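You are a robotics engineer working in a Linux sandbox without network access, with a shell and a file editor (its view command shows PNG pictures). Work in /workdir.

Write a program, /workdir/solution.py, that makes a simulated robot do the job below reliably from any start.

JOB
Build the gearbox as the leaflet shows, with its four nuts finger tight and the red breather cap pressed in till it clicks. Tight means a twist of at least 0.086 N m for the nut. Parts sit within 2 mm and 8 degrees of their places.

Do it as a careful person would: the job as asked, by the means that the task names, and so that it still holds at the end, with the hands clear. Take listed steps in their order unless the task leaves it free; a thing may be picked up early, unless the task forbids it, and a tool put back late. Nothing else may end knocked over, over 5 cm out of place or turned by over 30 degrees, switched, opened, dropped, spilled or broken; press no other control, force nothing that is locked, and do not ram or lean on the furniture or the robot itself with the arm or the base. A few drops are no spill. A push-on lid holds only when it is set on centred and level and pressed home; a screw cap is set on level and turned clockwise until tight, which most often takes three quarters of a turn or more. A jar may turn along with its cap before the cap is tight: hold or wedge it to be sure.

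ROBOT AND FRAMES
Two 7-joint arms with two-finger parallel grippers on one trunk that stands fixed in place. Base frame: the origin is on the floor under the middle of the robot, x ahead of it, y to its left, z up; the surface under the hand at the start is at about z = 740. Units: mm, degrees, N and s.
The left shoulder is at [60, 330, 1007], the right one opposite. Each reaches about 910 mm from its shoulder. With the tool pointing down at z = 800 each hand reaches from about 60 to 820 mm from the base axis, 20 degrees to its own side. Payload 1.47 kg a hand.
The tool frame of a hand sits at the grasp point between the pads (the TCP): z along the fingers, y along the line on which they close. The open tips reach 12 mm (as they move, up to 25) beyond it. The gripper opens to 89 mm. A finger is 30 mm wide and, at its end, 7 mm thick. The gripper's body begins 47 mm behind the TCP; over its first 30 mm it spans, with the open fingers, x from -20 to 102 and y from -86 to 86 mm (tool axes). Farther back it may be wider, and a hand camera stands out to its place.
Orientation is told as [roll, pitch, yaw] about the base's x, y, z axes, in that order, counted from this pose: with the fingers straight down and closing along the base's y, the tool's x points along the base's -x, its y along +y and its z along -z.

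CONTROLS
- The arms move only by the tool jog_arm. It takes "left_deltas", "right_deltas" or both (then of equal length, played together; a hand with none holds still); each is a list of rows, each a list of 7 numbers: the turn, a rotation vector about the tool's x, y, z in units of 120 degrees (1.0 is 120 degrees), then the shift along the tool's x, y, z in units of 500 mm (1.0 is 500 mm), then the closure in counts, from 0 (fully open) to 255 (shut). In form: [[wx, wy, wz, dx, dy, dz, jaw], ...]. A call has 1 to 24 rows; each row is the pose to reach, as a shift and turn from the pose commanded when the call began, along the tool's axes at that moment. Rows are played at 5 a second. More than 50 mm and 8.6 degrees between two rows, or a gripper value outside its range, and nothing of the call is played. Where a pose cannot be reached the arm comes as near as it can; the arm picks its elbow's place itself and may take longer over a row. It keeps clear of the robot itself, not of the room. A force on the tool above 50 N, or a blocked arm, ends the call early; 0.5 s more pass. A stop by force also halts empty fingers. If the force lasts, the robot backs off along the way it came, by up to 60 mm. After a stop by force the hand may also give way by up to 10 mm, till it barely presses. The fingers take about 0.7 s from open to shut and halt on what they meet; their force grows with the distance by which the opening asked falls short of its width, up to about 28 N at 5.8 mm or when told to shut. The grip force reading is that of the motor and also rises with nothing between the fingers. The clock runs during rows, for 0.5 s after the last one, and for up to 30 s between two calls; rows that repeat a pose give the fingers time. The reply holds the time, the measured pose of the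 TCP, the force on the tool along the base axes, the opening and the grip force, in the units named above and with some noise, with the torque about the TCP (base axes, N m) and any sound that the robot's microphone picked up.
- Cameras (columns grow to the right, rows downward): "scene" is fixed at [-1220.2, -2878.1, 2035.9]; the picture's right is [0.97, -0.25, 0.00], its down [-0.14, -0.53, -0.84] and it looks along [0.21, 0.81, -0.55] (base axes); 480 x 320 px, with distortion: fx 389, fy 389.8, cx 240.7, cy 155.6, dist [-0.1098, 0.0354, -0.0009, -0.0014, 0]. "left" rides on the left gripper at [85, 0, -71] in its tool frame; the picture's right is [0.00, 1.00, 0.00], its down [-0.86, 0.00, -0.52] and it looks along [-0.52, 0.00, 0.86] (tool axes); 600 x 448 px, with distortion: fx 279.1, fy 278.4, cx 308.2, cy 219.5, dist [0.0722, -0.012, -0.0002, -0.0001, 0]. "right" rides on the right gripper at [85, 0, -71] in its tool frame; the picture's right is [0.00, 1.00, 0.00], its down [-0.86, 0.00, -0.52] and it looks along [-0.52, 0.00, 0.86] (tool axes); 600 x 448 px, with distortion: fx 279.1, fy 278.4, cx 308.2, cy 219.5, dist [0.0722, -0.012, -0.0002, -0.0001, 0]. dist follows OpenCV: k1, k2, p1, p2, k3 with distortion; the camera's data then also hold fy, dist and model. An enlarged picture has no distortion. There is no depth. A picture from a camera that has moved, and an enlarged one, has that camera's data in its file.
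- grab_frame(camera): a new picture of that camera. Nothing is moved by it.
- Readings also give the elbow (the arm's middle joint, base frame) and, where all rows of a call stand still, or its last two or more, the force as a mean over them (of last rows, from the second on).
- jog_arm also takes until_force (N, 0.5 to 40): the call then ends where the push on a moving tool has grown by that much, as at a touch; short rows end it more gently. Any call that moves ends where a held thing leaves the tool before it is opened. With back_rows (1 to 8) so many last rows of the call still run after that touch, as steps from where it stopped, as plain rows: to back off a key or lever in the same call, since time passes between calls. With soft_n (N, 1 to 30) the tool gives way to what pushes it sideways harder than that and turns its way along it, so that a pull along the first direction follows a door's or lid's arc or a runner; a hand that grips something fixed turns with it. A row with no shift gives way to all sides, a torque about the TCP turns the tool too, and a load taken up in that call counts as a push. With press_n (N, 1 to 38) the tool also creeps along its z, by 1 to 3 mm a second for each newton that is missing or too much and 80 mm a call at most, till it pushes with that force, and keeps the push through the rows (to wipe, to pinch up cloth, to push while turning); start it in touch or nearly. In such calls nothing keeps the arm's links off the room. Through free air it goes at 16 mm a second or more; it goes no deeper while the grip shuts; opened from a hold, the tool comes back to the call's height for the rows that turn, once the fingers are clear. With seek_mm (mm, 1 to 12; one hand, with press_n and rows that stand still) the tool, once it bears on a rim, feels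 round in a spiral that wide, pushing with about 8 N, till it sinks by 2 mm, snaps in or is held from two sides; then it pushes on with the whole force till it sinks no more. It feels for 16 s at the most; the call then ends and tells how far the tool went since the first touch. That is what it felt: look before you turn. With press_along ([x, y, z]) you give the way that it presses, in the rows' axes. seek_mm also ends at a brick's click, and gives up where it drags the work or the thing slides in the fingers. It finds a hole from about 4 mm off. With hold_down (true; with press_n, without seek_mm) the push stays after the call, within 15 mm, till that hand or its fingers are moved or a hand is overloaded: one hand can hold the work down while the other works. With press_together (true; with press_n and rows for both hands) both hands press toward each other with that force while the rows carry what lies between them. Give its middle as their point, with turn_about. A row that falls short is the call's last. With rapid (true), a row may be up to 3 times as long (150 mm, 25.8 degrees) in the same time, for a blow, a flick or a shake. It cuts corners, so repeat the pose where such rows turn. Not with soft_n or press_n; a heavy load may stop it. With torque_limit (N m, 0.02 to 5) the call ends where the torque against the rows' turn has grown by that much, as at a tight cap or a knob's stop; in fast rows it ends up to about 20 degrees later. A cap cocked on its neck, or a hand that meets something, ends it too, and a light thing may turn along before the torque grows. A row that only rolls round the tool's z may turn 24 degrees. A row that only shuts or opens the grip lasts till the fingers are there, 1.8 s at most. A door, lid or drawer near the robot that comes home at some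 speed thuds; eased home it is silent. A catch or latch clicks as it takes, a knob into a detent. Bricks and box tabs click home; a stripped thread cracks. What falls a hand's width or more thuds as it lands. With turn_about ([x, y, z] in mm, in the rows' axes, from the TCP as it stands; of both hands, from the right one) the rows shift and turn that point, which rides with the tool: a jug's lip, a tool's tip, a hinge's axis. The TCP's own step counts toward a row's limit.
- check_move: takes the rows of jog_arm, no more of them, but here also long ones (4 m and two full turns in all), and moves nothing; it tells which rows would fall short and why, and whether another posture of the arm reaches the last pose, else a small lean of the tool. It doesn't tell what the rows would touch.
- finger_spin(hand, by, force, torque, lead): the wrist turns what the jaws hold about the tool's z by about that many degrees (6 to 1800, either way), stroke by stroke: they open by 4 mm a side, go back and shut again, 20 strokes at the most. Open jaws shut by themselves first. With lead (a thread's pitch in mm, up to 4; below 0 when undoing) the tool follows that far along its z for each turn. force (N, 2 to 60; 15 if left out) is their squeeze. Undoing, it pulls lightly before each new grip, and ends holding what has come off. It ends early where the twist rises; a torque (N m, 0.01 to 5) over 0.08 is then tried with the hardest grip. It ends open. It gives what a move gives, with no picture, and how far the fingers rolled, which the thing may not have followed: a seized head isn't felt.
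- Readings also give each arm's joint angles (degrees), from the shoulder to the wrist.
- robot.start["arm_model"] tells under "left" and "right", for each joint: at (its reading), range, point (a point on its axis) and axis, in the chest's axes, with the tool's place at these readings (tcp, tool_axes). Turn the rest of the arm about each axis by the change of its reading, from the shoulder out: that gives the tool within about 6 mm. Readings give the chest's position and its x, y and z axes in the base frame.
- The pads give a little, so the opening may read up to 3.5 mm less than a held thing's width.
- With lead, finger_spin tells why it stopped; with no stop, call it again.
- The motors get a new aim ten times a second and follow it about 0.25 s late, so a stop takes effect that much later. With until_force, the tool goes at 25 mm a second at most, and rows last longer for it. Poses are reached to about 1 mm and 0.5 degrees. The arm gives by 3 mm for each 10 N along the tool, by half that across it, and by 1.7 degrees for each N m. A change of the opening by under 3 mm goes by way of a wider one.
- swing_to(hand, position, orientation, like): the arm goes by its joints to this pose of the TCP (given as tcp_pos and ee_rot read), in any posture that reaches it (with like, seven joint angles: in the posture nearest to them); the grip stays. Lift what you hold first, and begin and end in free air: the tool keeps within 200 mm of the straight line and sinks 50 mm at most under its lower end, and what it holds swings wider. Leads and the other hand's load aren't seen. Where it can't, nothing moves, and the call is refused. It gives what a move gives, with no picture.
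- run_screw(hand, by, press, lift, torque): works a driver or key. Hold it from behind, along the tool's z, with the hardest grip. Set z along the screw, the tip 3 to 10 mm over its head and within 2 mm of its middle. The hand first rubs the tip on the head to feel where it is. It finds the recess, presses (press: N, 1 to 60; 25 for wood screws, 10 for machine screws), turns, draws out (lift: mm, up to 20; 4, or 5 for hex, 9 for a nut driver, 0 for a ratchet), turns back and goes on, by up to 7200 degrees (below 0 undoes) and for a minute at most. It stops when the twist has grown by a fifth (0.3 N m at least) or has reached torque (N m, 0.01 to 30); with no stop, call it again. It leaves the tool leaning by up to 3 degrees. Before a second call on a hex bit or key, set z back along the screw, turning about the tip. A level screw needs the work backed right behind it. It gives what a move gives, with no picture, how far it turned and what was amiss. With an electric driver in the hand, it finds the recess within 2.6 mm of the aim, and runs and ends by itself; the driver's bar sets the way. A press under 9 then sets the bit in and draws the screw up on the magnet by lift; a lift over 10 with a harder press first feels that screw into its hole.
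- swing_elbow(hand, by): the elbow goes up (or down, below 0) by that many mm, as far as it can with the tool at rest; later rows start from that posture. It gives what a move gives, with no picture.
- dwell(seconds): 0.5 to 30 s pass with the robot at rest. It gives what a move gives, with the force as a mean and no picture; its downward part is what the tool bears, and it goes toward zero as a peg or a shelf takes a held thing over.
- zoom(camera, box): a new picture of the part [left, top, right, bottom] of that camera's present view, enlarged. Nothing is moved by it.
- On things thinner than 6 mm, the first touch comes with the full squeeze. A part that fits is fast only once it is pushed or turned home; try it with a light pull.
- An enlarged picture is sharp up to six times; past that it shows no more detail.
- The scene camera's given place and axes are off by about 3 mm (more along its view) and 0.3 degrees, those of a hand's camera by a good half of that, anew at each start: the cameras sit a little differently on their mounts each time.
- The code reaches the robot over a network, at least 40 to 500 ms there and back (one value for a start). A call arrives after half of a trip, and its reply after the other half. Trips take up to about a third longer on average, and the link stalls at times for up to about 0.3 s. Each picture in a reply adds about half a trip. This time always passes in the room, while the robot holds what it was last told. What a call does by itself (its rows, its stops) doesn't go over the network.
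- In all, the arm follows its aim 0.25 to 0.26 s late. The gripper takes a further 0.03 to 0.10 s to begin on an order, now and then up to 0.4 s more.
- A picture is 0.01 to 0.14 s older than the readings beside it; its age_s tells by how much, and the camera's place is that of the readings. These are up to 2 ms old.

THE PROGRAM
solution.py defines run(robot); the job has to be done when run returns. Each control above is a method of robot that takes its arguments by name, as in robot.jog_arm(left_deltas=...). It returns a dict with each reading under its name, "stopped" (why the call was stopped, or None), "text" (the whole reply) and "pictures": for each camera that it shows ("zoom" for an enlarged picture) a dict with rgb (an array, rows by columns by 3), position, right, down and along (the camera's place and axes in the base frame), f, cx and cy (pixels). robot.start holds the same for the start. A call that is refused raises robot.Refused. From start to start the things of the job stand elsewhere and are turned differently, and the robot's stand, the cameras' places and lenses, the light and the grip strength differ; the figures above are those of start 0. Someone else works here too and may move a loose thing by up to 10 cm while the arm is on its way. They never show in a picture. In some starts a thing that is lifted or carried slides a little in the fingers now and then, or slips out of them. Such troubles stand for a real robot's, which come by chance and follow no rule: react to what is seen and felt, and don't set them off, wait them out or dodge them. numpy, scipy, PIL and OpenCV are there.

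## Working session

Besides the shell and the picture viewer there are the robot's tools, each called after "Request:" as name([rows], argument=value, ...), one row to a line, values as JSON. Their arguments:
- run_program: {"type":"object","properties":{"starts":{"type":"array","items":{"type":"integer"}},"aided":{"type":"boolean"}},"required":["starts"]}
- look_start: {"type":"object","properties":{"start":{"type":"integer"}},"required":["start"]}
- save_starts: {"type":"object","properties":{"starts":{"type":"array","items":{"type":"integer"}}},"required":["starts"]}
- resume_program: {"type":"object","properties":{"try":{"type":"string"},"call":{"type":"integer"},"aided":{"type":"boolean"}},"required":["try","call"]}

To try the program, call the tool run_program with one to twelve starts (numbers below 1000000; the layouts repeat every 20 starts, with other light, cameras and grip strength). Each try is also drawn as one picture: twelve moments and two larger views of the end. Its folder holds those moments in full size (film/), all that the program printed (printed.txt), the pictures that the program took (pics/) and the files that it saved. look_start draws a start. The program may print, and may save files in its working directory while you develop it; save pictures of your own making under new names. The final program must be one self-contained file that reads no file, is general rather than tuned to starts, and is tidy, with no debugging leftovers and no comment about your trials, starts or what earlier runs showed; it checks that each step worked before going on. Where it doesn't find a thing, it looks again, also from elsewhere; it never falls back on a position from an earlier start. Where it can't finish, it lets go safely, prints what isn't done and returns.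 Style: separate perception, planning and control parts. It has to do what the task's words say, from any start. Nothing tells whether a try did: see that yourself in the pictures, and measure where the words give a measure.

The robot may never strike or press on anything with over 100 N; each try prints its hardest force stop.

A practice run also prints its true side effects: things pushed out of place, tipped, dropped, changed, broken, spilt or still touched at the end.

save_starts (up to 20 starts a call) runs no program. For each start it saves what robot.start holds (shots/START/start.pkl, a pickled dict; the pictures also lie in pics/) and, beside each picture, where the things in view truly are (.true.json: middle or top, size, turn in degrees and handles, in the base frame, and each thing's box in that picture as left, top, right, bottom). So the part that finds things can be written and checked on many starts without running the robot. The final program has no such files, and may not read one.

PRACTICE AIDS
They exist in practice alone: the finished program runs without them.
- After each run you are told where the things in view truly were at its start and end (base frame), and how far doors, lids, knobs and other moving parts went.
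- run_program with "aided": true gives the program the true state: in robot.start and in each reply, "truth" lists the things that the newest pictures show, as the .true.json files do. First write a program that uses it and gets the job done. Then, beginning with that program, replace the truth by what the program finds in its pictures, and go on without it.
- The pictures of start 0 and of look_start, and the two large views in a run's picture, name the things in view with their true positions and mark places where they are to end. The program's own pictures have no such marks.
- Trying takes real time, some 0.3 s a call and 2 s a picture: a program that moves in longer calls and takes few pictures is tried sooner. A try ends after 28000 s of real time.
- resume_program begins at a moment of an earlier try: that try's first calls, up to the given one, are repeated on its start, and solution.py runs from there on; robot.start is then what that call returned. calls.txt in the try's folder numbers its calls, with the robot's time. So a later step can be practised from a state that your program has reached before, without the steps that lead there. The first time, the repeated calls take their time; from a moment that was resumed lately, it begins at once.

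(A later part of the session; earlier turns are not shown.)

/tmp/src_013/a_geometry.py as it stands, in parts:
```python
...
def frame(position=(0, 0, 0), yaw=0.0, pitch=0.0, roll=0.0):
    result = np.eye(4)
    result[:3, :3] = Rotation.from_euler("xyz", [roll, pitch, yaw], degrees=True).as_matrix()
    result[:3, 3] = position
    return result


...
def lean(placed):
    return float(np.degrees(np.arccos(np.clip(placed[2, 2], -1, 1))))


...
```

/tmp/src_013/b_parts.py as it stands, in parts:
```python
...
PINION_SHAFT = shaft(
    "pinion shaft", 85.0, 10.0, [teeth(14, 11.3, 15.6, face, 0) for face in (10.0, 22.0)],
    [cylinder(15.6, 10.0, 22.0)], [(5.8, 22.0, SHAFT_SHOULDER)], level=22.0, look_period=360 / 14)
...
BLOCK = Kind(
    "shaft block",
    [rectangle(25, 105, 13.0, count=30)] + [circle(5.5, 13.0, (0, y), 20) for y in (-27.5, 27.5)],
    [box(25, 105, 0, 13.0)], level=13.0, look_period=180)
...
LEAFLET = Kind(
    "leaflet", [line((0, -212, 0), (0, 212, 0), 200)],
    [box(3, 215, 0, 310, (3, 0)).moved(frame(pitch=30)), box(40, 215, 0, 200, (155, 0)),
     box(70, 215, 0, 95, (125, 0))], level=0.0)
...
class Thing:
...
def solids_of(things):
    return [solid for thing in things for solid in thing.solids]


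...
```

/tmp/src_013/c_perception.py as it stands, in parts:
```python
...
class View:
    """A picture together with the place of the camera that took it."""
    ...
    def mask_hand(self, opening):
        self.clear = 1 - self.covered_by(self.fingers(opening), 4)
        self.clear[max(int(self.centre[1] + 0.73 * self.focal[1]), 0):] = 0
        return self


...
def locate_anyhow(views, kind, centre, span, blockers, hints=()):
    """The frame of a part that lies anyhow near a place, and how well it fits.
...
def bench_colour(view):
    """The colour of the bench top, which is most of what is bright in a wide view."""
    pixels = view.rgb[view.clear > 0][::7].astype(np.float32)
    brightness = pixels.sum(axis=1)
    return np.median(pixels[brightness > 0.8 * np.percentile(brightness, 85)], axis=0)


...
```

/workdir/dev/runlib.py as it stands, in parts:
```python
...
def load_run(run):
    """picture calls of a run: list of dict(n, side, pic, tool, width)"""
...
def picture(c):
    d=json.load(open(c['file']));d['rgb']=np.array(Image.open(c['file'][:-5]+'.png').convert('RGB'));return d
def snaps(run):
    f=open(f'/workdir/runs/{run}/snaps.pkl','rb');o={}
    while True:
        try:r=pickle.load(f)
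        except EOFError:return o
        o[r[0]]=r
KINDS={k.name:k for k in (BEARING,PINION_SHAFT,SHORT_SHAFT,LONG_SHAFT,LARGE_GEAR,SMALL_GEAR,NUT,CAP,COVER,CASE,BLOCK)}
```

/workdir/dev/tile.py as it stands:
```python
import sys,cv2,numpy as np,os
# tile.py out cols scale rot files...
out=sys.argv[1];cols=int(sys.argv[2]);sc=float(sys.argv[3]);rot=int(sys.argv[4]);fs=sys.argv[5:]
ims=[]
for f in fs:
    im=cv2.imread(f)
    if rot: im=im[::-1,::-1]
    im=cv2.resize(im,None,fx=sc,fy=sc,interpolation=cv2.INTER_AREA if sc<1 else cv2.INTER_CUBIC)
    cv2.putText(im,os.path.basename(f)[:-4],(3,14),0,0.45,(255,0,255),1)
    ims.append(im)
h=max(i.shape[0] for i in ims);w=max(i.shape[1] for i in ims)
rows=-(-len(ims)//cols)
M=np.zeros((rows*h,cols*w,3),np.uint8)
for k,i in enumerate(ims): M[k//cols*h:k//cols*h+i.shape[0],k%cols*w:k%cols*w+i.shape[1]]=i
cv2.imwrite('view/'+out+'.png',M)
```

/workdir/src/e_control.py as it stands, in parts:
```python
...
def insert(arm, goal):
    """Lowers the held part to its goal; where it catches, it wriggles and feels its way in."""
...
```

Request:
run_program(starts=[41,42,43,45,46,47,48,49,50,51,52,53])

```text
start 41: the program ran to its end; ended at 2010 s after 784 calls; force stops 0; side effects: none; picture: runs/016_start41/film.png
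truly, at the start (base frame, mm): ball bearing middle [426.0, -76.0, 744.0], turned 143.0 degrees; ball bearing middle [682.0, -162.0, 744.0], turned 123.0 degrees; ball bearing middle [620.0, -100.0, 744.0], turned 48.0 degrees; ball bearing middle [696.0, 69.0, 744.0], turned 67.0 degrees; ball bearing middle [707.0, -63.0, 744.0], turned -72.0 degrees; ball bearing middle [538.0, -111.0, 744.0], turned -94.0 degrees; pinion shaft middle [355.0, 195.0, 782.0], turned 165.0 degrees; short shaft middle [420.0, 215.0, 779.0], turned -98.0 degrees; long shaft middle [443.0, 378.0, 787.0], turned -98.0 degrees; large gear middle [563.0, -194.0, 750.0], turned -167.0 degrees; small gear middle [624.0, -264.0, 750.0], turned -177.0 degrees; large gear middle [400.0, -361.0, 750.0], turned -34.0 degrees; gearbox cover middle [577.0, 270.0, 763.0], turned -83.0 degrees; nut middle [704.0, 236.0, 746.0], turned 95.0 degrees; nut middle [441.0, -19.0, 746.0], turned 175.0 degrees; nut middle [490.0, -119.0, 746.0], turned 63.0 degrees
truly, at the end (base frame, mm): ball bearing middle [549.0, 98.0, 808.0], turned 140.0 degrees; ball bearing middle [550.0, 14.0, 808.0], turned -35.0 degrees; pinion shaft middle [550.0, 98.0, 789.0], turned -91.0 degrees; gearbox cover middle [549.0, 50.0, 789.0], turned -90.0 degrees; nut middle [583.0, 118.0, 810.0], turned 20.0 degrees; breather cap middle [580.0, 35.0, 808.0], turned -147.0 degrees; shaft block middle [432.0, 297.0, 746.0], turned -98.0 degrees
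upper output bearing: the ball bearing slipped out of the fingers
upper output bearing: the ball bearing slipped out of the fingers
The gearbox is built: the nuts are tight and the breather cap is home.

start 42: the program ran to its end; ended at 1459 s after 636 calls; force stops 0; side effects: none; picture: runs/016_start42/film.png
truly, at the start (base frame, mm): ball bearing middle [444.0, -163.0, 744.0], turned 49.0 degrees; ball bearing middle [614.0, -159.0, 744.0], turned -123.0 degrees; ball bearing middle [440.0, -89.0, 744.0], turned -134.0 degrees; ball bearing middle [692.0, -124.0, 744.0], turned 175.0 degrees; ball bearing middle [680.0, -406.0, 744.0], turned 53.0 degrees; ball bearing middle [640.0, -79.0, 744.0], turned 87.0 degrees; pinion shaft middle [434.0, 145.0, 782.0], turned -179.0 degrees; short shaft middle [414.0, 207.0, 779.0], turned -80.0 degrees; long shaft middle [385.0, 370.0, 787.0], turned -80.0 degrees; large gear middle [415.0, 22.0, 750.0], turned -58.0 degrees; small gear middle [606.0, -324.0, 750.0], turned 125.0 degrees; large gear middle [425.0, -330.0, 750.0], turned -45.0 degrees; gearbox cover middle [604.0, 250.0, 763.0], turned 155.0 degrees; nut middle [630.0, -246.0, 746.0], turned 60.0 degrees; nut middle [684.0, -353.0, 746.0], turned 139.0 degrees; nut middle [521.0, -365.0, 746.0], turned 99.0 degrees
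truly, at the end (base frame, mm): ball bearing middle [550.0, 6.0, 808.0], turned 56.0 degrees; ball bearing middle [550.0, -36.0, 808.0], turned 80.0 degrees; pinion shaft middle [550.0, 48.0, 789.0], turned -115.0 degrees; short shaft middle [550.0, 6.0, 781.0], turned -91.0 degrees; long shaft middle [550.0, -36.0, 789.0], turned -147.0 degrees; gearbox cover middle [550.0, 0.0, 789.0], turned -90.0 degrees; breather cap middle [581.0, -15.0, 808.0], turned -127.0 degrees; shaft block middle [400.0, 288.0, 746.0], turned -80.0 degrees
The gearbox is built: the nuts are tight and the breather cap is home.

start 43: the program ran to its end; ended at 1689 s after 726 calls; force stops 0; side effects: none; picture: runs/016_start43/film.png
truly, at the start (base frame, mm): ball bearing middle [412.0, -201.0, 744.0], turned -11.0 degrees; ball bearing middle [386.0, 19.0, 744.0], turned 123.0 degrees; ball bearing middle [521.0, -278.0, 744.0], turned -8.0 degrees; ball bearing middle [463.0, -338.0, 744.0], turned 104.0 degrees; ball bearing middle [449.0, 159.0, 744.0], turned 63.0 degrees; ball bearing middle [492.0, -48.0, 744.0], turned -89.0 degrees; pinion shaft middle [511.0, 253.0, 782.0], turned 62.0 degrees; short shaft middle [399.0, 305.0, 779.0], turned -94.0 degrees; long shaft middle [410.0, 470.0, 787.0], turned -94.0 degrees; large gear middle [503.0, -121.0, 750.0], turned 159.0 degrees; small gear middle [701.0, -138.0, 750.0], turned -123.0 degrees; large gear middle [691.0, 20.0, 750.0], turned -32.0 degrees; gearbox cover middle [595.0, 413.0, 763.0], turned 15.0 degrees; nut middle [705.0, 133.0, 746.0], turned -135.0 degrees; nut middle [426.0, -115.0, 746.0], turned 101.0 degrees; nut middle [393.0, 103.0, 746.0], turned 51.0 degrees
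truly, at the end (base frame, mm): ball bearing middle [549.0, 106.0, 808.0], turned 33.0 degrees; ball bearing middle [549.0, 64.0, 808.0], turned 156.0 degrees; ball bearing middle [550.0, 148.0, 751.0], turned 2.0 degrees; ball bearing middle [549.0, 106.0, 750.0], turned -110.0 degrees; pinion shaft middle [550.0, 148.0, 789.0], turned 123.0 degrees; short shaft middle [549.0, 106.0, 781.0], turned -158.0 degrees; long shaft middle [549.0, 64.0, 789.0], turned -150.0 degrees; gearbox cover middle [549.0, 101.0, 789.0], turned -91.0 degrees; breather cap middle [580.0, 85.0, 808.0], turned -142.0 degrees; shaft block middle [404.0, 387.0, 746.0], turned -94.0 degrees
lower output bearing: the fingers missed the ball bearing
The gearbox is built: the nuts are tight and the breather cap is home.

start 45: the program ran to its end; ended at 1837 s after 798 calls; force stops 0; side effects: none; picture: runs/016_start45/film.png
truly, at the start (base frame, mm): ball bearing middle [328.0, -3.0, 744.0], turned -127.0 degrees; ball bearing middle [338.0, 87.0, 744.0], turned 85.0 degrees; ball bearing middle [525.0, -135.0, 744.0], turned -75.0 degrees; ball bearing middle [461.0, -147.0, 744.0], turned -20.0 degrees; ball bearing middle [347.0, -245.0, 744.0], turned -82.0 degrees; ball bearing middle [567.0, -322.0, 744.0], turned -71.0 degrees; pinion shaft middle [376.0, 292.0, 782.0], turned -3.0 degrees; short shaft middle [308.0, 180.0, 779.0], turned -80.0 degrees; long shaft middle [280.0, 343.0, 787.0], turned -80.0 degrees; large gear middle [318.0, -422.0, 750.0], turned 140.0 degrees; small gear middle [589.0, -93.0, 750.0], turned -96.0 degrees; large gear middle [708.0, -301.0, 750.0], turned 168.0 degrees; gearbox cover middle [613.0, 338.0, 763.0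], turned 159.0 degrees; nut middle [586.0, 151.0, 746.0], turned -64.0 degrees; nut middle [481.0, -386.0, 746.0], turned 139.0 degrees; nut middle [346.0, -159.0, 746.0], turned -87.0 degrees
truly, at the end (base frame, mm): ball bearing middle [450.0, 5.0, 808.0], turned -60.0 degrees; ball bearing middle [450.0, -36.0, 808.0], turned -34.0 degrees; pinion shaft middle [451.0, 48.0, 789.0], turned 38.0 degrees; short shaft middle [450.0, 6.0, 781.0], turned -90.0 degrees; long shaft middle [450.0, -37.0, 789.0], turned -149.0 degrees; gearbox cover middle [451.0, -1.0, 789.0], turned -91.0 degrees; nut middle [484.0, 67.0, 810.0], turned -101.0 degrees; breather cap middle [481.0, -16.0, 808.0], turned 36.0 degrees; shaft block middle [294.0, 261.0, 746.0], turned -80.0 degrees
lower middle bearing: the fingers missed the ball bearing
The gearbox is built: the nuts are tight and the breather cap is home.

start 46: the program ran to its end; ended at 2450 s after 937 calls; force stops 0; side effects: none; picture: runs/016_start46/film.png
truly, at the start (base frame, mm): ball bearing middle [626.0, 131.0, 744.0], turned 75.0 degrees; ball bearing middle [604.0, -150.0, 744.0], turned -23.0 degrees; ball bearing middle [454.0, -250.0, 744.0], turned -173.0 degrees; ball bearing middle [650.0, -321.0, 744.0], turned -82.0 degrees; ball bearing middle [589.0, -306.0, 744.0], turned -137.0 degrees; ball bearing middle [507.0, -243.0, 744.0], turned -4.0 degrees; pinion shaft middle [552.0, 312.0, 782.0], turned -129.0 degrees; short shaft middle [480.0, 177.0, 779.0], turned -90.0 degrees; long shaft middle [480.0, 342.0, 787.0], turned -90.0 degrees; large gear middle [723.0, -265.0, 750.0], turned -147.0 degrees; small gear middle [435.0, 8.0, 750.0], turned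 81.0 degrees; large gear middle [581.0, -415.0, 750.0], turned 127.0 degrees; gearbox cover middle [686.0, 247.0, 763.0], turned -152.0 degrees; nut middle [699.0, -75.0, 746.0], turned 76.0 degrees; nut middle [514.0, -15.0, 746.0], turned -38.0 degrees; nut middle [610.0, -209.0, 746.0], turned 24.0 degrees
truly, at the end (base frame, mm): ball bearing middle [601.0, -36.0, 808.0], turned -33.0 degrees; ball bearing middle [601.0, 6.0, 808.0], turned -67.0 degrees; gearbox cover middle [600.0, 0.0, 789.0], turned -90.0 degrees; breather cap middle [631.0, -15.0, 808.0], turned -29.0 degrees; shaft block middle [480.0, 260.0, 746.0], turned -90.0 degrees
lower input bearing: the right camera doesn't show the case clearly
lower input bearing: the right camera doesn't show the case clearly
pinion shaft: the pinion shaft slipped out of the fingers
upper output bearing: the ball bearing slipped out of the fingers
upper output bearing: the ball bearing slipped out of the fingers
The gearbox is built: the nuts are tight and the breather cap is home.

start 47: the program ran to its end; ended at 2088 s after 843 calls; force stops 0; side effects: none; picture: runs/016_start47/film.png
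truly, at the start (base frame, mm): ball bearing middle [422.0, -226.0, 744.0], turned -167.0 degrees; ball bearing middle [495.0, -456.0, 744.0], turned -23.0 degrees; ball bearing middle [484.0, -217.0, 744.0], turned -167.0 degrees; ball bearing middle [611.0, -247.0, 744.0], turned -4.0 degrees; ball bearing middle [632.0, -361.0, 744.0], turned 46.0 degrees; ball bearing middle [777.0, -314.0, 744.0], turned -32.0 degrees; pinion shaft middle [608.0, 440.0, 782.0], turned 120.0 degrees; short shaft middle [422.0, 263.0, 779.0], turned -95.0 degrees; long shaft middle [435.0, 427.0, 787.0], turned -95.0 degrees; large gear middle [619.0, -95.0, 750.0], turned 85.0 degrees; small gear middle [454.0, -35.0, 750.0], turned 178.0 degrees; large gear middle [718.0, -216.0, 750.0], turned 76.0 degrees; gearbox cover middle [620.0, 274.0, 763.0], turned 81.0 degrees; nut middle [537.0, -78.0, 746.0], turned 79.0 degrees; nut middle [710.0, 158.0, 746.0], turned -92.0 degrees; nut middle [742.0, 4.0, 746.0], turned -26.0 degrees
truly, at the end (base frame, mm): ball bearing middle [549.0, 14.0, 808.0], turned 38.0 degrees; ball bearing middle [549.0, 56.0, 808.0], turned 19.0 degrees; pinion shaft middle [549.0, 98.0, 789.0], turned 167.0 degrees; long shaft middle [550.0, 15.0, 789.0], turned -150.0 degrees; gearbox cover middle [549.0, 50.0, 789.0], turned -90.0 degrees; breather cap middle [580.0, 35.0, 808.0], turned -57.0 degrees; shaft block middle [429.0, 345.0, 746.0], turned -95.0 degrees
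lower middle bearing: the ball bearing slipped out of the fingers
cover: the cover slipped out of the fingers
The gearbox is built: the nuts are tight and the breather cap is home.

start 48: the program did not end by itself; ended at 158 s after 91 calls; force stops 0; side effects: none; picture: runs/016_start48/film.png
truly, at the start (base frame, mm): ball bearing middle [485.0, -238.0, 744.0], turned -58.0 degrees; ball bearing middle [314.0, -24.0, 744.0], turned 129.0 degrees; ball bearing middle [399.0, -74.0, 744.0], turned -89.0 degrees; ball bearing middle [613.0, -501.0, 744.0], turned -78.0 degrees; ball bearing middle [664.0, -397.0, 744.0], turned 90.0 degrees; ball bearing middle [650.0, -293.0, 744.0], turned -30.0 degrees; pinion shaft middle [302.0, 275.0, 782.0], turned -3.0 degrees; short shaft middle [372.0, 99.0, 779.0], turned -93.0 degrees; long shaft middle [381.0, 264.0, 787.0], turned -93.0 degrees; large gear middle [360.0, -316.0, 750.0], turned 172.0 degrees; small gear middle [629.0, -82.0, 750.0], turned -82.0 degrees; large gear middle [423.0, -422.0, 750.0], turned 86.0 degrees; gearbox cover middle [530.0, 229.0, 763.0], turned 114.0 degrees; nut middle [591.0, -159.0, 746.0], turned -6.0 degrees; nut middle [587.0, 113.0, 746.0], turned 72.0 degrees; nut middle [524.0, -285.0, 746.0], turned -81.0 degrees
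truly, at the end (base frame, mm): ball bearing middle [613.0, -501.0, 744.0], turned -78.0 degrees; ball bearing middle [664.0, -397.0, 744.0], turned 90.0 degrees; pinion shaft middle [302.0, 275.0, 782.0], turned -3.0 degrees; short shaft middle [372.0, 99.0, 779.0], turned -93.0 degrees; long shaft middle [381.0, 264.0, 787.0], turned -93.0 degrees; large gear middle [360.0, -316.0, 750.0], turned 172.0 degrees; small gear middle [629.0, -82.0, 750.0], turned -82.0 degrees; large gear middle [423.0, -422.0, 750.0], turned 86.0 degrees; gearbox cover middle [530.0, 229.0, 763.0], turned 114.0 degrees; nut middle [587.0, 113.0, 746.0], turned 72.0 degrees; shaft block middle [376.0, 181.0, 746.0], turned -93.0 degrees

start 49: the program ran to its end; ended at 2076 s after 904 calls; force stops 0; side effects: none; picture: runs/016_start49/film.png
truly, at the start (base frame, mm): ball bearing middle [286.0, -59.0, 744.0], turned -128.0 degrees; ball bearing middle [274.0, -324.0, 744.0], turned -129.0 degrees; ball bearing middle [479.0, -405.0, 744.0], turned 153.0 degrees; short shaft middle [412.0, 142.0, 779.0], turned -77.0 degrees; long shaft middle [376.0, 303.0, 787.0], turned -77.0 degrees; large gear middle [363.0, -379.0, 750.0], turned -77.0 degrees; small gear middle [506.0, 28.0, 750.0], turned 134.0 degrees; large gear middle [518.0, -259.0, 750.0], turned 123.0 degrees; gearbox cover middle [569.0, 274.0, 763.0], turned -137.0 degrees; nut middle [335.0, -300.0, 746.0], turned 61.0 degrees; nut middle [327.0, -219.0, 746.0], turned 152.0 degrees; nut middle [525.0, -120.0, 746.0], turned 10.0 degrees; breather cap middle [471.0, 135.0, 751.0], turned 67.0 degrees; gear case middle [400.0, -50.0, 778.0], turned -90.0 degrees; shaft block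 middle [394.0, 222.0, 746.0], turned -77.0 degrees; leaflet middle [721.0, -138.0, 873.0], turned -100.0 degrees
truly, at the end (base frame, mm): ball bearing middle [398.0, -43.0, 808.0], turned -156.0 degrees; ball bearing middle [399.0, -85.0, 808.0], turned 179.0 degrees; long shaft middle [399.0, -85.0, 789.0], turned -90.0 degrees; gearbox cover middle [399.0, -49.0, 789.0], turned -90.0 degrees; breather cap middle [430.0, -63.0, 808.0], turned -56.0 degrees; shaft block middle [394.0, 222.0, 746.0], turned -77.0 degrees
lower middle bearing: the fingers missed the ball bearing
upper input bearing: the ball bearing slipped out of the fingers
nut 4: the nut slipped out of the fingers
The gearbox is built: the nuts are tight and the breather cap is home.

start 50: the program ran to its end; ended at 1533 s after 623 calls; force stops 0; side effects: none; picture: runs/016_start50/film.png
truly, at the start (base frame, mm): ball bearing middle [548.0, -225.0, 744.0], turned -84.0 degrees; ball bearing middle [333.0, -93.0, 744.0], turned 11.0 degrees; ball bearing middle [354.0, -180.0, 744.0], turned -9.0 degrees; ball bearing middle [331.0, -263.0, 744.0], turned 167.0 degrees; ball bearing middle [461.0, -282.0, 744.0], turned -4.0 degrees; pinion shaft middle [370.0, 403.0, 782.0], turned -180.0 degrees; short shaft middle [311.0, 259.0, 779.0], turned -83.0 degrees; long shaft middle [290.0, 422.0, 787.0], turned -83.0 degrees; large gear middle [432.0, -135.0, 750.0], turned 44.0 degrees; small gear middle [342.0, -319.0, 750.0], turned -137.0 degrees; large gear middle [608.0, -358.0, 750.0], turned 47.0 degrees; gearbox cover middle [458.0, 248.0, 763.0], turned 45.0 degrees; nut middle [487.0, -47.0, 746.0], turned -152.0 degrees; leaflet middle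 [704.0, 119.0, 873.0], turned -92.0 degrees; gear case middle [400.0, 50.0, 778.0], turned -90.0 degrees; shaft block middle [301.0, 341.0, 746.0], turned -83.0 degrees
truly, at the end (base frame, mm): ball bearing middle [398.0, 56.0, 808.0], turned -164.0 degrees; ball bearing middle [398.0, 14.0, 808.0], turned 32.0 degrees; pinion shaft middle [398.0, 98.0, 789.0], turned -168.0 degrees; short shaft middle [398.0, 56.0, 781.0], turned -90.0 degrees; long shaft middle [398.0, 14.0, 789.0], turned -154.0 degrees; gearbox cover middle [397.0, 50.0, 789.0], turned -90.0 degrees; breather cap middle [428.0, 35.0, 808.0], turned 14.0 degrees; shaft block middle [300.0, 340.0, 746.0], turned -82.0 degrees
The gearbox is built: the nuts are tight and the breather cap is home.

start 51: the program ran to its end; ended at 2966 s after 1180 calls; force stops 0; side effects: none; picture: runs/016_start51/film.png
truly, at the start (base frame, mm): ball bearing middle [300.0, -357.0, 744.0], turned 111.0 degrees; ball bearing middle [369.0, -244.0, 744.0], turned 107.0 degrees; ball bearing middle [545.0, -396.0, 744.0], turned -66.0 degrees; ball bearing middle [590.0, -157.0, 744.0], turned 89.0 degrees; ball bearing middle [555.0, -248.0, 744.0], turned -113.0 degrees; ball bearing middle [622.0, -260.0, 744.0], turned 138.0 degrees; pinion shaft middle [504.0, 283.0, 782.0], turned -57.0 degrees; short shaft middle [294.0, -51.0, 779.0], turned -88.0 degrees; long shaft middle [290.0, 114.0, 787.0], turned -88.0 degrees; large gear middle [480.0, -319.0, 750.0], turned 153.0 degrees; small gear middle [290.0, -133.0, 750.0], turned 36.0 degrees; large gear middle [443.0, -469.0, 750.0], turned -43.0 degrees; gearbox cover middle [528.0, 113.0, 763.0], turned 35.0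 degrees; nut middle [352.0, -4.0, 746.0], turned 151.0 degrees; nut middle [547.0, -169.0, 746.0], turned -129.0 degrees; nut middle [334.0, -289.0, 746.0], turned 7.0 degrees
truly, at the end (base frame, mm): ball bearing middle [450.0, -94.0, 808.0], turned 180.0 degrees; ball bearing middle [450.0, -136.0, 808.0], turned -22.0 degrees; long shaft middle [450.0, -136.0, 789.0], turned -86.0 degrees; gearbox cover middle [450.0, -100.0, 789.0], turned -90.0 degrees; breather cap middle [481.0, -115.0, 808.0], turned -146.0 degrees; gear case middle [450.0, -100.0, 777.0], turned -90.0 degrees
lower output bearing: the fingers missed the ball bearing
pinion shaft: something is in the way of the pinion shaft
pinion shaft: the pinion shaft slipped out of the fingers
small gear: the small gear slipped out of the fingers
small gear: the fingers met something on the way to the small gear
output large gear: the large gear slipped out of the fingers
The gearbox is built: the nuts are tight and the breather cap is home.

start 52: the program ran to its end; ended at 1336 s after 642 calls; force stops 0; side effects: none; picture: runs/016_start52/film.png
truly, at the start (base frame, mm): ball bearing middle [416.0, -58.0, 744.0], turned 112.0 degrees; ball bearing middle [384.0, -440.0, 744.0], turned -106.0 degrees; ball bearing middle [661.0, -148.0, 744.0], turned 164.0 degrees; ball bearing middle [493.0, -483.0, 744.0], turned -28.0 degrees; ball bearing middle [438.0, 53.0, 744.0], turned -160.0 degrees; ball bearing middle [611.0, -412.0, 744.0], turned 80.0 degrees; pinion shaft middle [598.0, 378.0, 782.0], turned -156.0 degrees; short shaft middle [470.0, 113.0, 779.0], turned -92.0 degrees; long shaft middle [476.0, 278.0, 787.0], turned -92.0 degrees; large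 gear middle [400.0, -130.0, 750.0], turned -94.0 degrees; small gear middle [413.0, -243.0, 750.0], turned 101.0 degrees; large gear middle [532.0, -334.0, 750.0], turned 110.0 degrees; gearbox cover middle [608.0, 204.0, 763.0], turned 80.0 degrees; nut middle [659.0, 69.0, 746.0], turned 79.0 degrees; nut middle [613.0, -228.0, 746.0], turned 36.0 degrees; nut middle [671.0, -210.0, 746.0], turned 130.0 degrees
truly, at the end (base frame, mm): ball bearing middle [549.0, -44.0, 808.0], turned -42.0 degrees; ball bearing middle [549.0, -86.0, 808.0], turned 41.0 degrees; pinion shaft middle [549.0, -2.0, 789.0], turned -116.0 degrees; short shaft middle [549.0, -44.0, 781.0], turned -88.0 degrees; long shaft middle [549.0, -86.0, 789.0], turned -147.0 degrees; gearbox cover middle [549.0, -50.0, 789.0], turned -90.0 degrees; breather cap middle [580.0, -65.0, 808.0], turned -22.0 degrees; shaft block middle [473.0, 196.0, 746.0], turned -92.0 degrees
The gearbox is built: the nuts are tight and the breather cap is home.

start 53: the program ran to its end; ended at 2420 s after 938 calls; force stops 0; side effects: none; picture: runs/016_start53/film.png
truly, at the start (base frame, mm): ball bearing middle [323.0, -391.0, 744.0], turned -48.0 degrees; ball bearing middle [388.0, -308.0, 744.0], turned -20.0 degrees; ball bearing middle [262.0, -308.0, 744.0], turned 1.0 degrees; ball bearing middle [530.0, -15.0, 744.0], turned -78.0 degrees; ball bearing middle [486.0, -447.0, 744.0], turned -23.0 degrees; ball bearing middle [248.0, -359.0, 744.0], turned 9.0 degrees; pinion shaft middle [242.0, -18.0, 782.0], turned -148.0 degrees; short shaft middle [304.0, 100.0, 779.0], turned -80.0 degrees; long shaft middle [276.0, 263.0, 787.0], turned -80.0 degrees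; large gear middle [322.0, -232.0, 750.0], turned -72.0 degrees; small gear middle [490.0, -167.0, 750.0], turned -107.0 degrees; large gear middle [224.0, -170.0, 750.0], turned -163.0 degrees; gearbox cover middle [469.0, 202.0, 763.0], turned 133.0 degrees; nut middle [475.0, -367.0, 746.0], turned 130.0 degrees; nut middle [539.0, -449.0, 746.0], turned -124.0 degrees; nut middle [554.0, -292.0, 746.0], turned 101.0 degrees
truly, at the end (base frame, mm): ball bearing middle [401.0, -46.0, 808.0], turned 6.0 degrees; ball bearing middle [401.0, -87.0, 808.0], turned 57.0 degrees; gearbox cover middle [402.0, -52.0, 789.0], turned -90.0 degrees; breather cap middle [433.0, -67.0, 808.0], turned 69.0 degrees; shaft block middle [290.0, 182.0, 746.0], turned -81.0 degrees
lower output bearing: the fingers missed the ball bearing
upper input bearing: the ball bearing slipped out of the fingers
upper output bearing: the ball bearing slipped out of the fingers
upper output bearing: the ball bearing slipped out of the fingers
upper output bearing: the ball bearing slipped out of the fingers
The gearbox is built: the nuts are tight and the breather cap is home.
```

```bash
cd /workdir; ls runs/016_start48 | head -50 | tr '\n' ' '; cat runs/016_start48/printed.txt; tail -5 runs/016_start48/log.txt | cut -c1-250; tail -3 runs/016_start48/replies.txt | cut -c1-500; tail -3 runs/016_start48/calls.txt; for f in runs/016*/log.txt; do tail -1 $f | cut -c1-40; done
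```

```text
calls.txt film film.png log.txt pics printed.txt replies.txt s053_track_gearcase.jpg s055_inspect_nut.jpg s057_inspect_ballbearing.jpg s058_inspect_ballbearing.jpg s060_inspect_cover.jpg s061_inspect_longshaft.jpg s062_inspect_pinionshaft.jpg s063_inspect_smallgear.jpg s067_inspect_largegear.jpg s069_inspect_ballbearing.jpg s070_inspect_nut.jpg s071_inspect_ballbearing.jpg s072_inspect_ballbearing.jpg s074_inspect_breathercap.jpg s075_inspect_smallgear.jpg s076_inspect_nut.jpg s077_inspect_nut.jpg s079_inspect_shortshaft.jpg s081_inspect_largegear.jpg s082_inspect_ballbearing.jpg snaps.pkl solution.py [82 138s w279 c24] leads ['pinion shaft'] [[311.0, 269.0, 755.0], [473.0, 206.0, 755.0], [457.0, 246.0, 755.0], [877.0, -548.0, 755.0]]
[83 142s w282 c24] move right [ 359.96 -270.08  980.      0.      0.    -90.02] miss [ 0.24 -0.22  0.6   0.1   0.1  -0.08]
[85 148s w289 c24] move left [274.24 138.07 933.7    0.     0.     1.34] miss [-0.54 -0.37 -0.1   0.1   0.    0.16]
[88 154s w297 c24] move left [346.1  249.83 933.7    0.     0.   151.34] miss [ 0.2  -0.23  0.3   0.1   0.3  -0.14]
[90 158s w301 c24] move left [277.56 400.75 933.7    0.     0.   211.34] miss [ 0.54  0.55 -0.3   0.    0.1  -0.14]
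89 zoom {'camera': 'left', 'box': [214, 130, 402, 270]} 3.20 times; it has an f, cx and cy of its own
90 jog_arm {'left_deltas': (12, 0)} clock: 157.5 | tcp_pos: [278.1, 401.3, 933.4] | ee_rot: [0.0, 0.1, -148.8] | wrist_force: [-0.5, -0.4, -0.8] | mean force: [-0.04, 0.43, 0.08] | ft_torque: [0.03, -0.01, 0.01] | width: 88.8 | gripper_force: 0.0 | joint angles: [-45.1, -55.1, 23.5, 161.4, 20.1, 72.4, -6.2] | elbow: [-77.3, 162.6, 1213.7] | left joints allow a turn about the tool's z of: [260.0, -160.0]
91 zoom {'camera': 'left', 'box': [361, 128, 552, 271]} 3.14 times; it has an f, cx and cy of its own
89 154.4 s zoom
90 157.5 s jog_arm
91 157.6 s zoom
[783 2007s w4837 c175] move left [480.  
[635 1456s w3783 c134] move right [ 480.
[725 1686s w4155 c169] move left [480.  
[797 1835s w4630 c167] move left [480.  
[936 2446s w5419 c228] move left [480.  
[842 2086s w4844 c237] move left [480.  
[90 158s w301 c24] move left [277.56 400
[903 2073s w5005 c200] move left [429.9 
[622 1529s w3988 c140] move right [ 426.
[1179 2964s w5914 c347] move left [ 480.
[641 1335s w3632 c144] move left [480.  
[937 2416s w5257 c231] move right [ 431.
```

```bash
cd /workdir && python3 dev/stats.py 016 | cut -c1-170; grep -hE "SHORT" runs/016*/log.txt | wc -l
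```

```text
closer ball bearing  9 med 0.96 low 0.72(016:46@525) 0.72(016:49@403) 0.8(016:53@569)
closer cover  1 med 0.85 low 0.85(016:47@447)
closer nut  3 med 0.8 low 0.26(016:47@96) 0.8(016:49@799) 0.81(016:47@108)
closer pinion shaft  2 med 0.79 low 0.78(016:46@290) 0.8(016:51@351)
closer small gear  7 med 0.64 low 0.42(016:51@508) 0.6(016:51@553) 0.62(016:51@622)
heading long shaft  12 med 0.8 low 0.75(016:51@747) 0.77(016:42@236) 0.77(016:49@301)
heading pinion shaft  11 med 0.84 low 0.82(016:47@299) 0.82(016:50@195) 0.83(016:46@342)
heading short shaft  24 med 0.81 low 0.64(016:50@194) 0.65(016:46@341) 0.65(016:49@260)
heading small gear  12 med 0.82 low 0.78(016:42@237) 0.78(016:51@688) 0.8(016:43@329)
held ball bearing  148 med 0.89 low 0.68(016:46@436) 0.69(016:46@431) 0.73(016:46@472)
held breather cap  22 med 0.84 low 0.78(016:46@927) 0.8(016:43@711) 0.81(016:47@828)
held cover  24 med 0.79 low 0.76(016:53@326) 0.77(016:45@349) 0.77(016:47@371)
held large gear  47 med 0.88 low 0.81(016:42@248) 0.83(016:49@274) 0.83(016:50@247)
held long shaft  22 med 0.73 low 0.68(016:41@192) 0.69(016:43@261) 0.7(016:42@187)
held nut  97 med 0.9 low 0.72(016:49@745) 0.77(016:49@804) 0.79(016:43@503)
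held pinion shaft  25 med 0.76 low 0.7(016:47@253) 0.71(016:42@154) 0.72(016:50@154)
held short shaft  22 med 0.74 low 0.61(016:51@380) 0.67(016:43@245) 0.7(016:50@170)
held small gear  27 med 0.82 low 0.56(016:43@317) 0.67(016:51@629) 0.76(016:43@312)
inspect far ball bearing  124 med 0.96 low 0.82(016:47@186) 0.84(016:52@68) 0.86(016:47@73)
inspect far breather cap  35 med 0.96 low 0.86(016:53@550) 0.87(016:53@163) 0.88(016:45@145)
inspect far cover  24 med 0.82 low 0.72(016:46@125) 0.74(016:48@60) 0.76(016:46@274)
inspect far large gear  45 med 0.91 low 0.77(016:53@181) 0.78(016:51@320) 0.79(016:46@261)
inspect far long shaft  21 med 0.85 low 0.79(016:52@55) 0.8(016:51@277) 0.81(016:45@55)
inspect far nut  154 med 0.74 low 0.07(016:41@58) 0.11(016:43@185) 0.14(016:51@328)
inspect far pinion shaft  20 med 0.83 low 0.44(016:48@62) 0.47(016:49@144) 0.64(016:41@69)
inspect far short shaft  21 med 0.86 low 0.79(016:42@61) 0.83(016:41@68) 0.83(016:45@151)
inspect far small gear  33 med 0.8 low 0.09(016:45@59) 0.14(016:53@60) 0.15(016:51@264)
inspect near ball bearing  84 med 0.98 low 0.9(016:46@198) 0.91(016:49@450) 0.91(016:53@338)
inspect near breather cap  11 med 0.93 low 0.9(016:46@918) 0.9(016:53@919) 0.91(016:49@885)
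inspect near cover  12 med 0.79 low 0.7(016:45@345) 0.75(016:53@322) 0.76(016:45@327)
inspect near large gear  24 med 0.89 low 0.8(016:41@244) 0.81(016:47@303) 0.82(016:46@389)
inspect near long shaft  11 med 0.86 low 0.8(016:51@387) 0.82(016:45@246) 0.83(016:47@281)
inspect near nut  48 med 0.81 low 0.68(016:52@486) 0.69(016:49@602) 0.69(016:51@1024)
inspect near pinion shaft  14 med 0.86 low 0.8(016:51@353) 0.82(016:46@292) 0.83(016:43@220)
inspect near short shaft  11 med 0.85 low 0.82(016:45@230) 0.83(016:49@227) 0.83(016:51@371)
inspect near small gear  12 med 0.86 low 0.81(016:45@287) 0.81(016:53@281) 0.84(016:50@218)
studs  98 med 0.58 low 0.0(016:42@323) 0.02(016:43@415) 0.02(016:46@582)
track cover  98 med 0.72 low 0.55(016:50@282) 0.55(016:53@422) 0.58(016:43@375)
track gear case  172 med 0.74 low 0.34(016:47@408) 0.52(016:46@353) 0.53(016:50@90)
verify breather cap 11 med 0.97 low 0.93(016:42@632) 0.93(016:50@619) 0.94(016:53@934)
verify cover 10 med 0.82 low 0.73(016:46@423) 0.77(016:45@358) 0.78(016:49@337)
verify long shaft 11 med 0.81 low 0.75(016:45@260) 0.77(016:51@401) 0.78(016:41@197)
verify lowerbearing 33 med 0.98 low 0.94(016:46@216) 0.94(016:47@130) 0.95(016:49@186)
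verify middle large gear 11 med 0.87 low 0.83(016:46@360) 0.84(016:47@317) 0.85(016:43@301)
verify nut 44 med 0.88 low 0.78(016:43@497) 0.82(016:50@400) 0.83(016:43@637)
verify output large gear 11 med 0.91 low 0.83(016:45@321) 0.87(016:47@360) 0.89(016:42@253)
verify pinion shaft 11 med 0.9 low 0.85(016:45@228) 0.86(016:51@367) 0.86(016:53@218)
verify short shaft 11 med 0.81 low 0.77(016:51@385) 0.8(016:47@279) 0.8(016:49@241)
verify small gear 11 med 0.82 low 0.76(016:47@338) 0.79(016:50@232) 0.79(016:52@236)
verify upperbearing 33 med 0.92 low 0.87(016:43@426) 0.88(016:45@422) 0.88(016:53@433)
verify-dz breather cap 11 med -0.43 low -0.92(016:42@632) -0.92(016:53@934) -0.85(016:49@900)
verify-dz cover 10 med -0.28 low -1.0(016:46@423) -0.46(016:51@784) -0.37(016:42@272)
verify-dz long shaft 11 med -1.77 low -2.21(016:47@295) -2.05(016:52@195) -2.0(016:49@257)
verify-dz lowerbearing 33 med -0.58 low -1.65(016:42@121) -1.53(016:53@121) -1.37(016:43@128)
verify-dz middle large gear 11 med -0.6 low -1.05(016:43@301) -0.84(016:52@217) -0.82(016:41@219)
verify-dz nut 44 med -0.55 low -1.7(016:46@914) -1.63(016:50@532) -1.48(016:49@600)
verify-dz output large gear 11 med -0.85 low -1.52(016:45@321) -1.29(016:41@261) -1.17(016:46@403)
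verify-dz pinion shaft 11 med -0.32 low -1.78(016:45@228) -1.66(016:43@234) -1.62(016:51@367)
verify-dz short shaft 11 med -0.6 low -1.2(016:43@250) -0.98(016:47@279) -0.87(016:42@176)
verify-dz small gear 11 med -0.48 low -0.76(016:53@295) -0.6(016:41@238) -0.58(016:42@233)
verify-dz upperbearing 33 med -0.26 low -0.91(016:49@448) -0.68(016:43@386) -0.65(016:43@406)
9
```

```bash
cd /workdir && cat dev/runlib.py; ls -la --time-style=full-iso runs/016_start48/ | head -12; ls runs/016_start48/pics | tail -8; grep -E "cal |marked|block|leaflet|inspect" runs/016_start48/log.txt | cut -c1-170; ls -la runs/016_start46/study* | head -3; du -sh runs/016_start51; free -g
```

```text
from lib import *
from PIL import Image
import re,os
def load_run(run):
    """picture calls of a run: list of dict(n, side, pic, tool, width)"""
    files=sorted(f for f in glob.glob(f'/workdir/runs/{run}/pics/*.json') if not os.path.basename(f).startswith('000'))
    files.sort(key=lambda f:int(os.path.basename(f).split('_')[0]))
    last={};out=[]
    for l in open(f'/workdir/runs/{run}/replies.txt'):
        n,name=l.split()[:2]
        side='left' if re.search(r"\{[^}]*left",l) else 'right'
        if name in('zoom','grab_frame'):
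            if len(out)>=len(files):break
            out.append(dict(n=int(n),side=side,wide=name!='zoom',file=files[len(out)],**last.get(side,{})))
        else:
            m=re.search(r'tcp_pos: (\[.*?\]) \| ee_rot: (\[.*?\]).*width: ([-\d.]+)',l)
            if m:last[side]=dict(tool=tool_frame(np.r_[eval(m[1]),eval(m[2])]),width=float(m[3]))
    return out
def picture(c):
    d=json.load(open(c['file']));d['rgb']=np.array(Image.open(c['file'][:-5]+'.png').convert('RGB'));return d
def snaps(run):
    f=open(f'/workdir/runs/{run}/snaps.pkl','rb');o={}
    while True:
        try:r=pickle.load(f)
        except EOFError:return o
        o[r[0]]=r
KINDS={k.name:k for k in (BEARING,PINION_SHAFT,SHORT_SHAFT,LONG_SHAFT,LARGE_GEAR,SMALL_GEAR,NUT,CAP,COVER,CASE,BLOCK)}
total 2440
drwxr-xr-x  4 agent agent    4096 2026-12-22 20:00:31.100153818 +0000 .
drwxr-xr-x 53 agent agent    4096 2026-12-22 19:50:11.092131157 +0000 ..
-rw-r--r--  1 agent agent    1598 1970-01-01 00:00:00.000000000 +0000 calls.txt
drwxr-xr-x  2 agent agent    4096 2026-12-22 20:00:30.672153802 +0000 film
-rw-r--r--  1 agent agent 1373714 1970-01-01 00:00:00.000000000 +0000 film.png
-rw-r--r--  1 agent agent    6491 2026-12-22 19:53:12.268137779 +0000 log.txt
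drwxr-xr-x  2 agent agent    4096 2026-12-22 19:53:14.329557376 +0000 pics
-rw-r--r--  1 agent agent       0 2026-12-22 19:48:10.072126734 +0000 printed.txt
-rw-r--r--  1 agent agent   23264 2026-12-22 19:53:14.364137855 +0000 replies.txt
-rw-r--r--  1 agent agent   62050 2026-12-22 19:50:55.922437956 +0000 s053_track_gearcase.jpg
-rw-r--r--  1 agent agent   34552 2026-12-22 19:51:12.400133398 +0000 s055_inspect_nut.jpg
102_zoom.json
102_zoom.png
107_zoom.json
107_zoom.png
110_zoom.json
110_zoom.png
113_zoom.json
113_zoom.png
[27 38s w61 c2] marked gear case 0.84 [np.float32(0.4), np.float32(0.0)] [499.2 -48.4 740. ] 0.0
[27 38s w62 c3] leaflet 0.87 [705.2 -10.4 740. ] -0.8
[27 38s w63 c4] block 0.73 [376.75 181.29 740.  ] -3.5
[39 66s w111 c5] cal right [ 0.69 -0.13  1.35 -0.07 -0.02 -0.12] [-0.62  0.79 -0.46] [500.25 -49.93 740.  ] 0.08
[51 91s w154 c7] cal left [-1.24 -0.3  -0.94 -0.07  0.08 -0.18] [ 0.24 -0.11  0.08] [500.32 -50.1  740.  ] -0.07
[51 91s w155 c8] block 0.77 [376.88 180.95 740.  ] -3.5
[53 96s w167 c11] marked cover 0.83 [np.float32(0.0), np.float32(0.2)] [531.42 228.28 740.  ] -156.0
[55 102s w181 c13] inspect nut [587.52 112.66 740.  ] 10.25 moved [2.74 2.65] fit 0.63
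[57 106s w187 c13] inspect ball bearing [314.7  -23.99 740.  ] -0.28 moved [1.33 0.13] fit 0.97
[58 106s w189 c13] inspect ball bearing [398.97 -74.12 740.  ] 1.64 moved [0.5  0.31] fit 0.95
[60 109s w198 c14] inspect cover [530.82 228.25 740.  ] -156.13 moved [-0.59 -0.03] fit 0.74
[61 109s w202 c15] inspect long shaft [381.49 263.48 745.  ] 26.49 moved [-0.43  0.18] fit 0.87
[62 109s w206 c16] inspect pinion shaft [301.11 276.06 740.  ] 3.55 moved [-9.98  7.1 ] fit 0.44
[63 109s w210 c17] inspect small gear [468.26 258.83 740.  ] 51.48 moved [11.71 12.59] fit 0.19
[67 120s w222 c17] inspect large gear [ 422.98 -421.7   740.  ] 86.23 moved [ 0.91 -2.12] fit 0.93
[69 123s w230 c17] inspect ball bearing [ 664.44 -396.44  740.  ] -1.27 moved [-0.28  0.87] fit 0.96
[70 123s w233 c18] inspect nut [ 524.28 -284.99  740.  ] 38.73 moved [ 0.53 -2.24] fit 0.72
[71 123s w236 c18] inspect ball bearing [ 613.79 -500.49  740.  ] -0.89 moved [-0.49  0.85] fit 0.92
[72 123s w239 c18] inspect ball bearing [ 650.54 -292.38  740.  ] -1.48 moved [-0.31  0.06] fit 0.99
[74 128s w245 c19] inspect breather cap [582.27 -31.03 740.  ] 1.9 moved [-0.83  0.26] fit 0.93
[75 128s w248 c19] inspect small gear [629.45 -81.86 740.  ] 97.51 moved [ 3.54 -0.58] fit 0.78
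[76 128s w254 c20] inspect nut [ 601.35 -213.29  740.  ] 10.67 moved [ 1.8  -1.84] fit 0.7
[77 128s w258 c21] inspect nut [ 590.98 -158.32  740.  ] 55.01 moved [ 1.38 -1.  ] fit 0.73
[79 135s w265 c22] inspect short shaft [371.57  99.18 745.  ] 26.65 moved [-0.27  0.57] fit 0.83
[81 138s w275 c23] inspect large gear [ 360.43 -316.04  740.  ] 107.43 moved [-0.58 -2.18] fit 0.95
[82 138s w278 c23] inspect ball bearing [ 485.25 -238.01  740.  ] 0.11 moved [0.22 1.56] fit 0.96
-rw-r--r-- 1 agent agent 3225166 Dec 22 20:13 runs/016_start46/study_284_pinionshaft.pkl
-rw-r--r-- 1 agent agent 3225261 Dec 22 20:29 runs/016_start46/study_519_ballbearing.pkl
175M	runs/016_start51
               total        used        free      shared  buff/cache   available
Mem:               3           0           3           0           0           3
Swap:              0           0           0
```

```bash
cd /workdir && python3 dev/tile.py a 3 0.7 0 runs/016_start48/s062_inspect_pinionshaft.jpg $(ls runs/016_start48/pics/*.png | tail -3) runs/016_start49/s144_insp*.jpg runs/016_start41/s069_insp*.jpg
```

```text
(no output)
```

View /workdir/view/a.png

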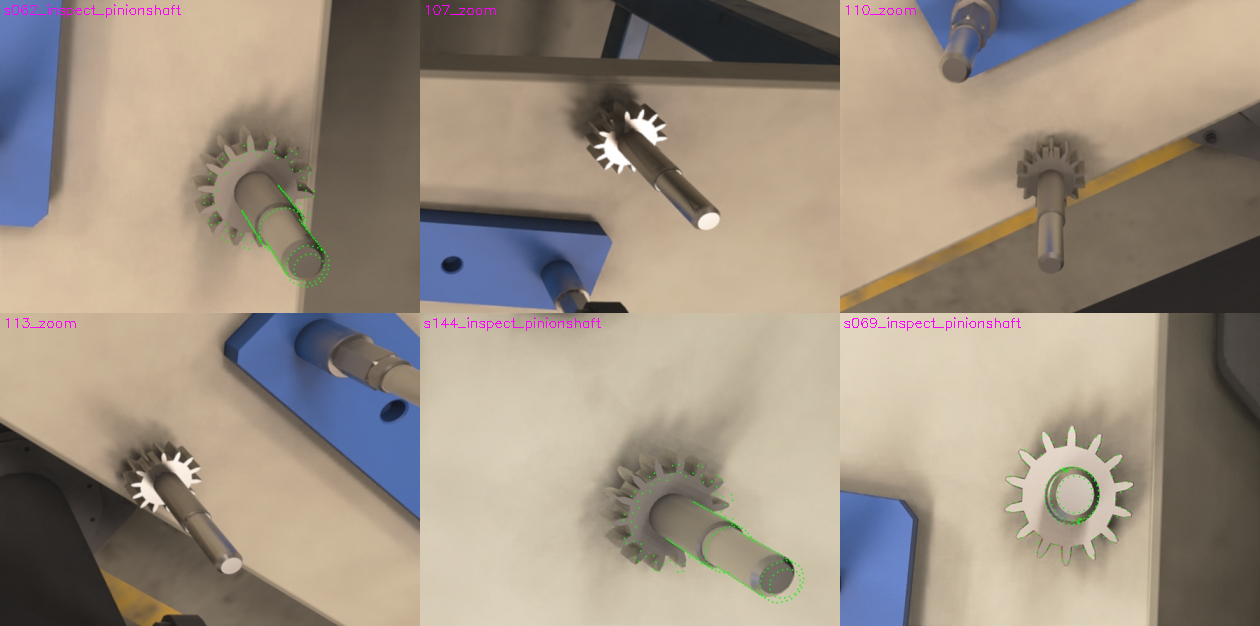

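```bash
cd /workdir && cat dev/lib.py; cat > /tmp/r48.py <<'E'
import sys; sys.path.insert(0,'/workdir/dev')
from runlib import *
import resource, faulthandler, time; faulthandler.enable()
R={c['n']:c for c in load_run('016_start48')}; S=snaps('016_start48')
me,bias=np.array([-1.24,-0.3,-0.94,-0.07,0.08,-0.18]),np.array([0.24,-0.11,0.08])
bc=np.median([bench_colour(View(picture(c)).mask_hand(89)) for c in R.values() if c['wide'] and c['side']=='left'],axis=0)
views=[View(picture(R[n]),me,bias,bc).mask_hand(88.8) for n in sorted(R)[-3:]]
th=[Thing(KINDS[S[n][2]],S[n][3]) for n in S if n not in (62,63)]+[Thing(BLOCK,frame((376.88,180.95,740),-3.5)),Thing(LEAFLET,frame((705.2,-10.4,740),-.8))]
print(resource.getrusage(0).ru_maxrss/1e3); t=time.time()
p,f=locate_anyhow(views,PINION_SHAFT,np.array([311.,269,755]),60,solids_of(th))
print(p[:3,3],lean(p),f,time.time()-t,resource.getrusage(0).ru_maxrss/1e3)
E
python3 /tmp/r48.py; ls -la --time-style=full-iso runs/016_start48/pics | tail -3; cat /sys/fs/cgroup/memory.max /sys/fs/cgroup/memory.events /sys/fs/cgroup/memory.peak 2>&1; dmesg 2>&1 | tail -20; free -m; nproc
```

```text
import glob,pickle,json,time,sys
DEBUG_BLOBS=None
def note(*a): print(*a)
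for f in sorted(glob.glob('/workdir/src/*.py')): exec(compile(open(f).read(),f,'exec'))
np.set_printoptions(suppress=True,precision=2,linewidth=200)
def truth_of(start,log=()):
    th={}
    for c in ['left','right','scene']:
        for t in json.load(open(f'/workdir/shots/{start%20}/pics/000_{c}.true.json'))['things']: th[(t['name'],tuple(t['centre']))]=t
    for l in log:
        for t in l[2]: th[(t['name'],tuple(t['centre']))]=t
    return list(th.values())
def draw(view,kind,placed,im=None,col=(0,255,0),blockers=()):
    im=view.rgb.copy() if im is None else im
    for u,v in view.project(apply(placed,visible_edges(kind,placed,view.eye,blockers)[:,:3])):
        if 0<=u<im.shape[1]-1 and 0<=v<im.shape[0]-1: im[int(v):int(v)+2,int(u):int(u)+2]=col
    return im
def sheet(ims,cols,name,sc=1):
    ims=[cv2.resize(i,None,fx=sc,fy=sc,interpolation=cv2.INTER_AREA) for i in ims]
    h=max(i.shape[0] for i in ims);w=max(i.shape[1] for i in ims);M=np.zeros((-(-len(ims)//cols)*h,cols*w,3),np.uint8)
    for k,i in enumerate(ims): M[k//cols*h:k//cols*h+i.shape[0],k%cols*w:k%cols*w+i.shape[1]]=i
    cv2.imwrite(f'/workdir/view/{name}.png',M[...,::-1])
106.14
[302.53 275.3  740.43] 0.30861108238443496 0.7472754120826721 2.5411252975463867 217.08
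-rw-r--r-- 1 agent agent 286089 1970-01-01 00:00:00.000000000 +0000 110_zoom.png
-rw-r--r-- 1 agent agent    200 1970-01-01 00:00:00.000000000 +0000 113_zoom.json
-rw-r--r-- 1 agent agent 300403 1970-01-01 00:00:00.000000000 +0000 113_zoom.png
cat: /sys/fs/cgroup/memory.max: No such file or directory
cat: /sys/fs/cgroup/memory.events: No such file or directory
cat: /sys/fs/cgroup/memory.peak: No such file or directory
bash: line 131: dmesg: command not found
               total        used        free      shared  buff/cache   available
Mem:            3984         397        3188          13         634        3587
Swap:              0           0           0
2
```

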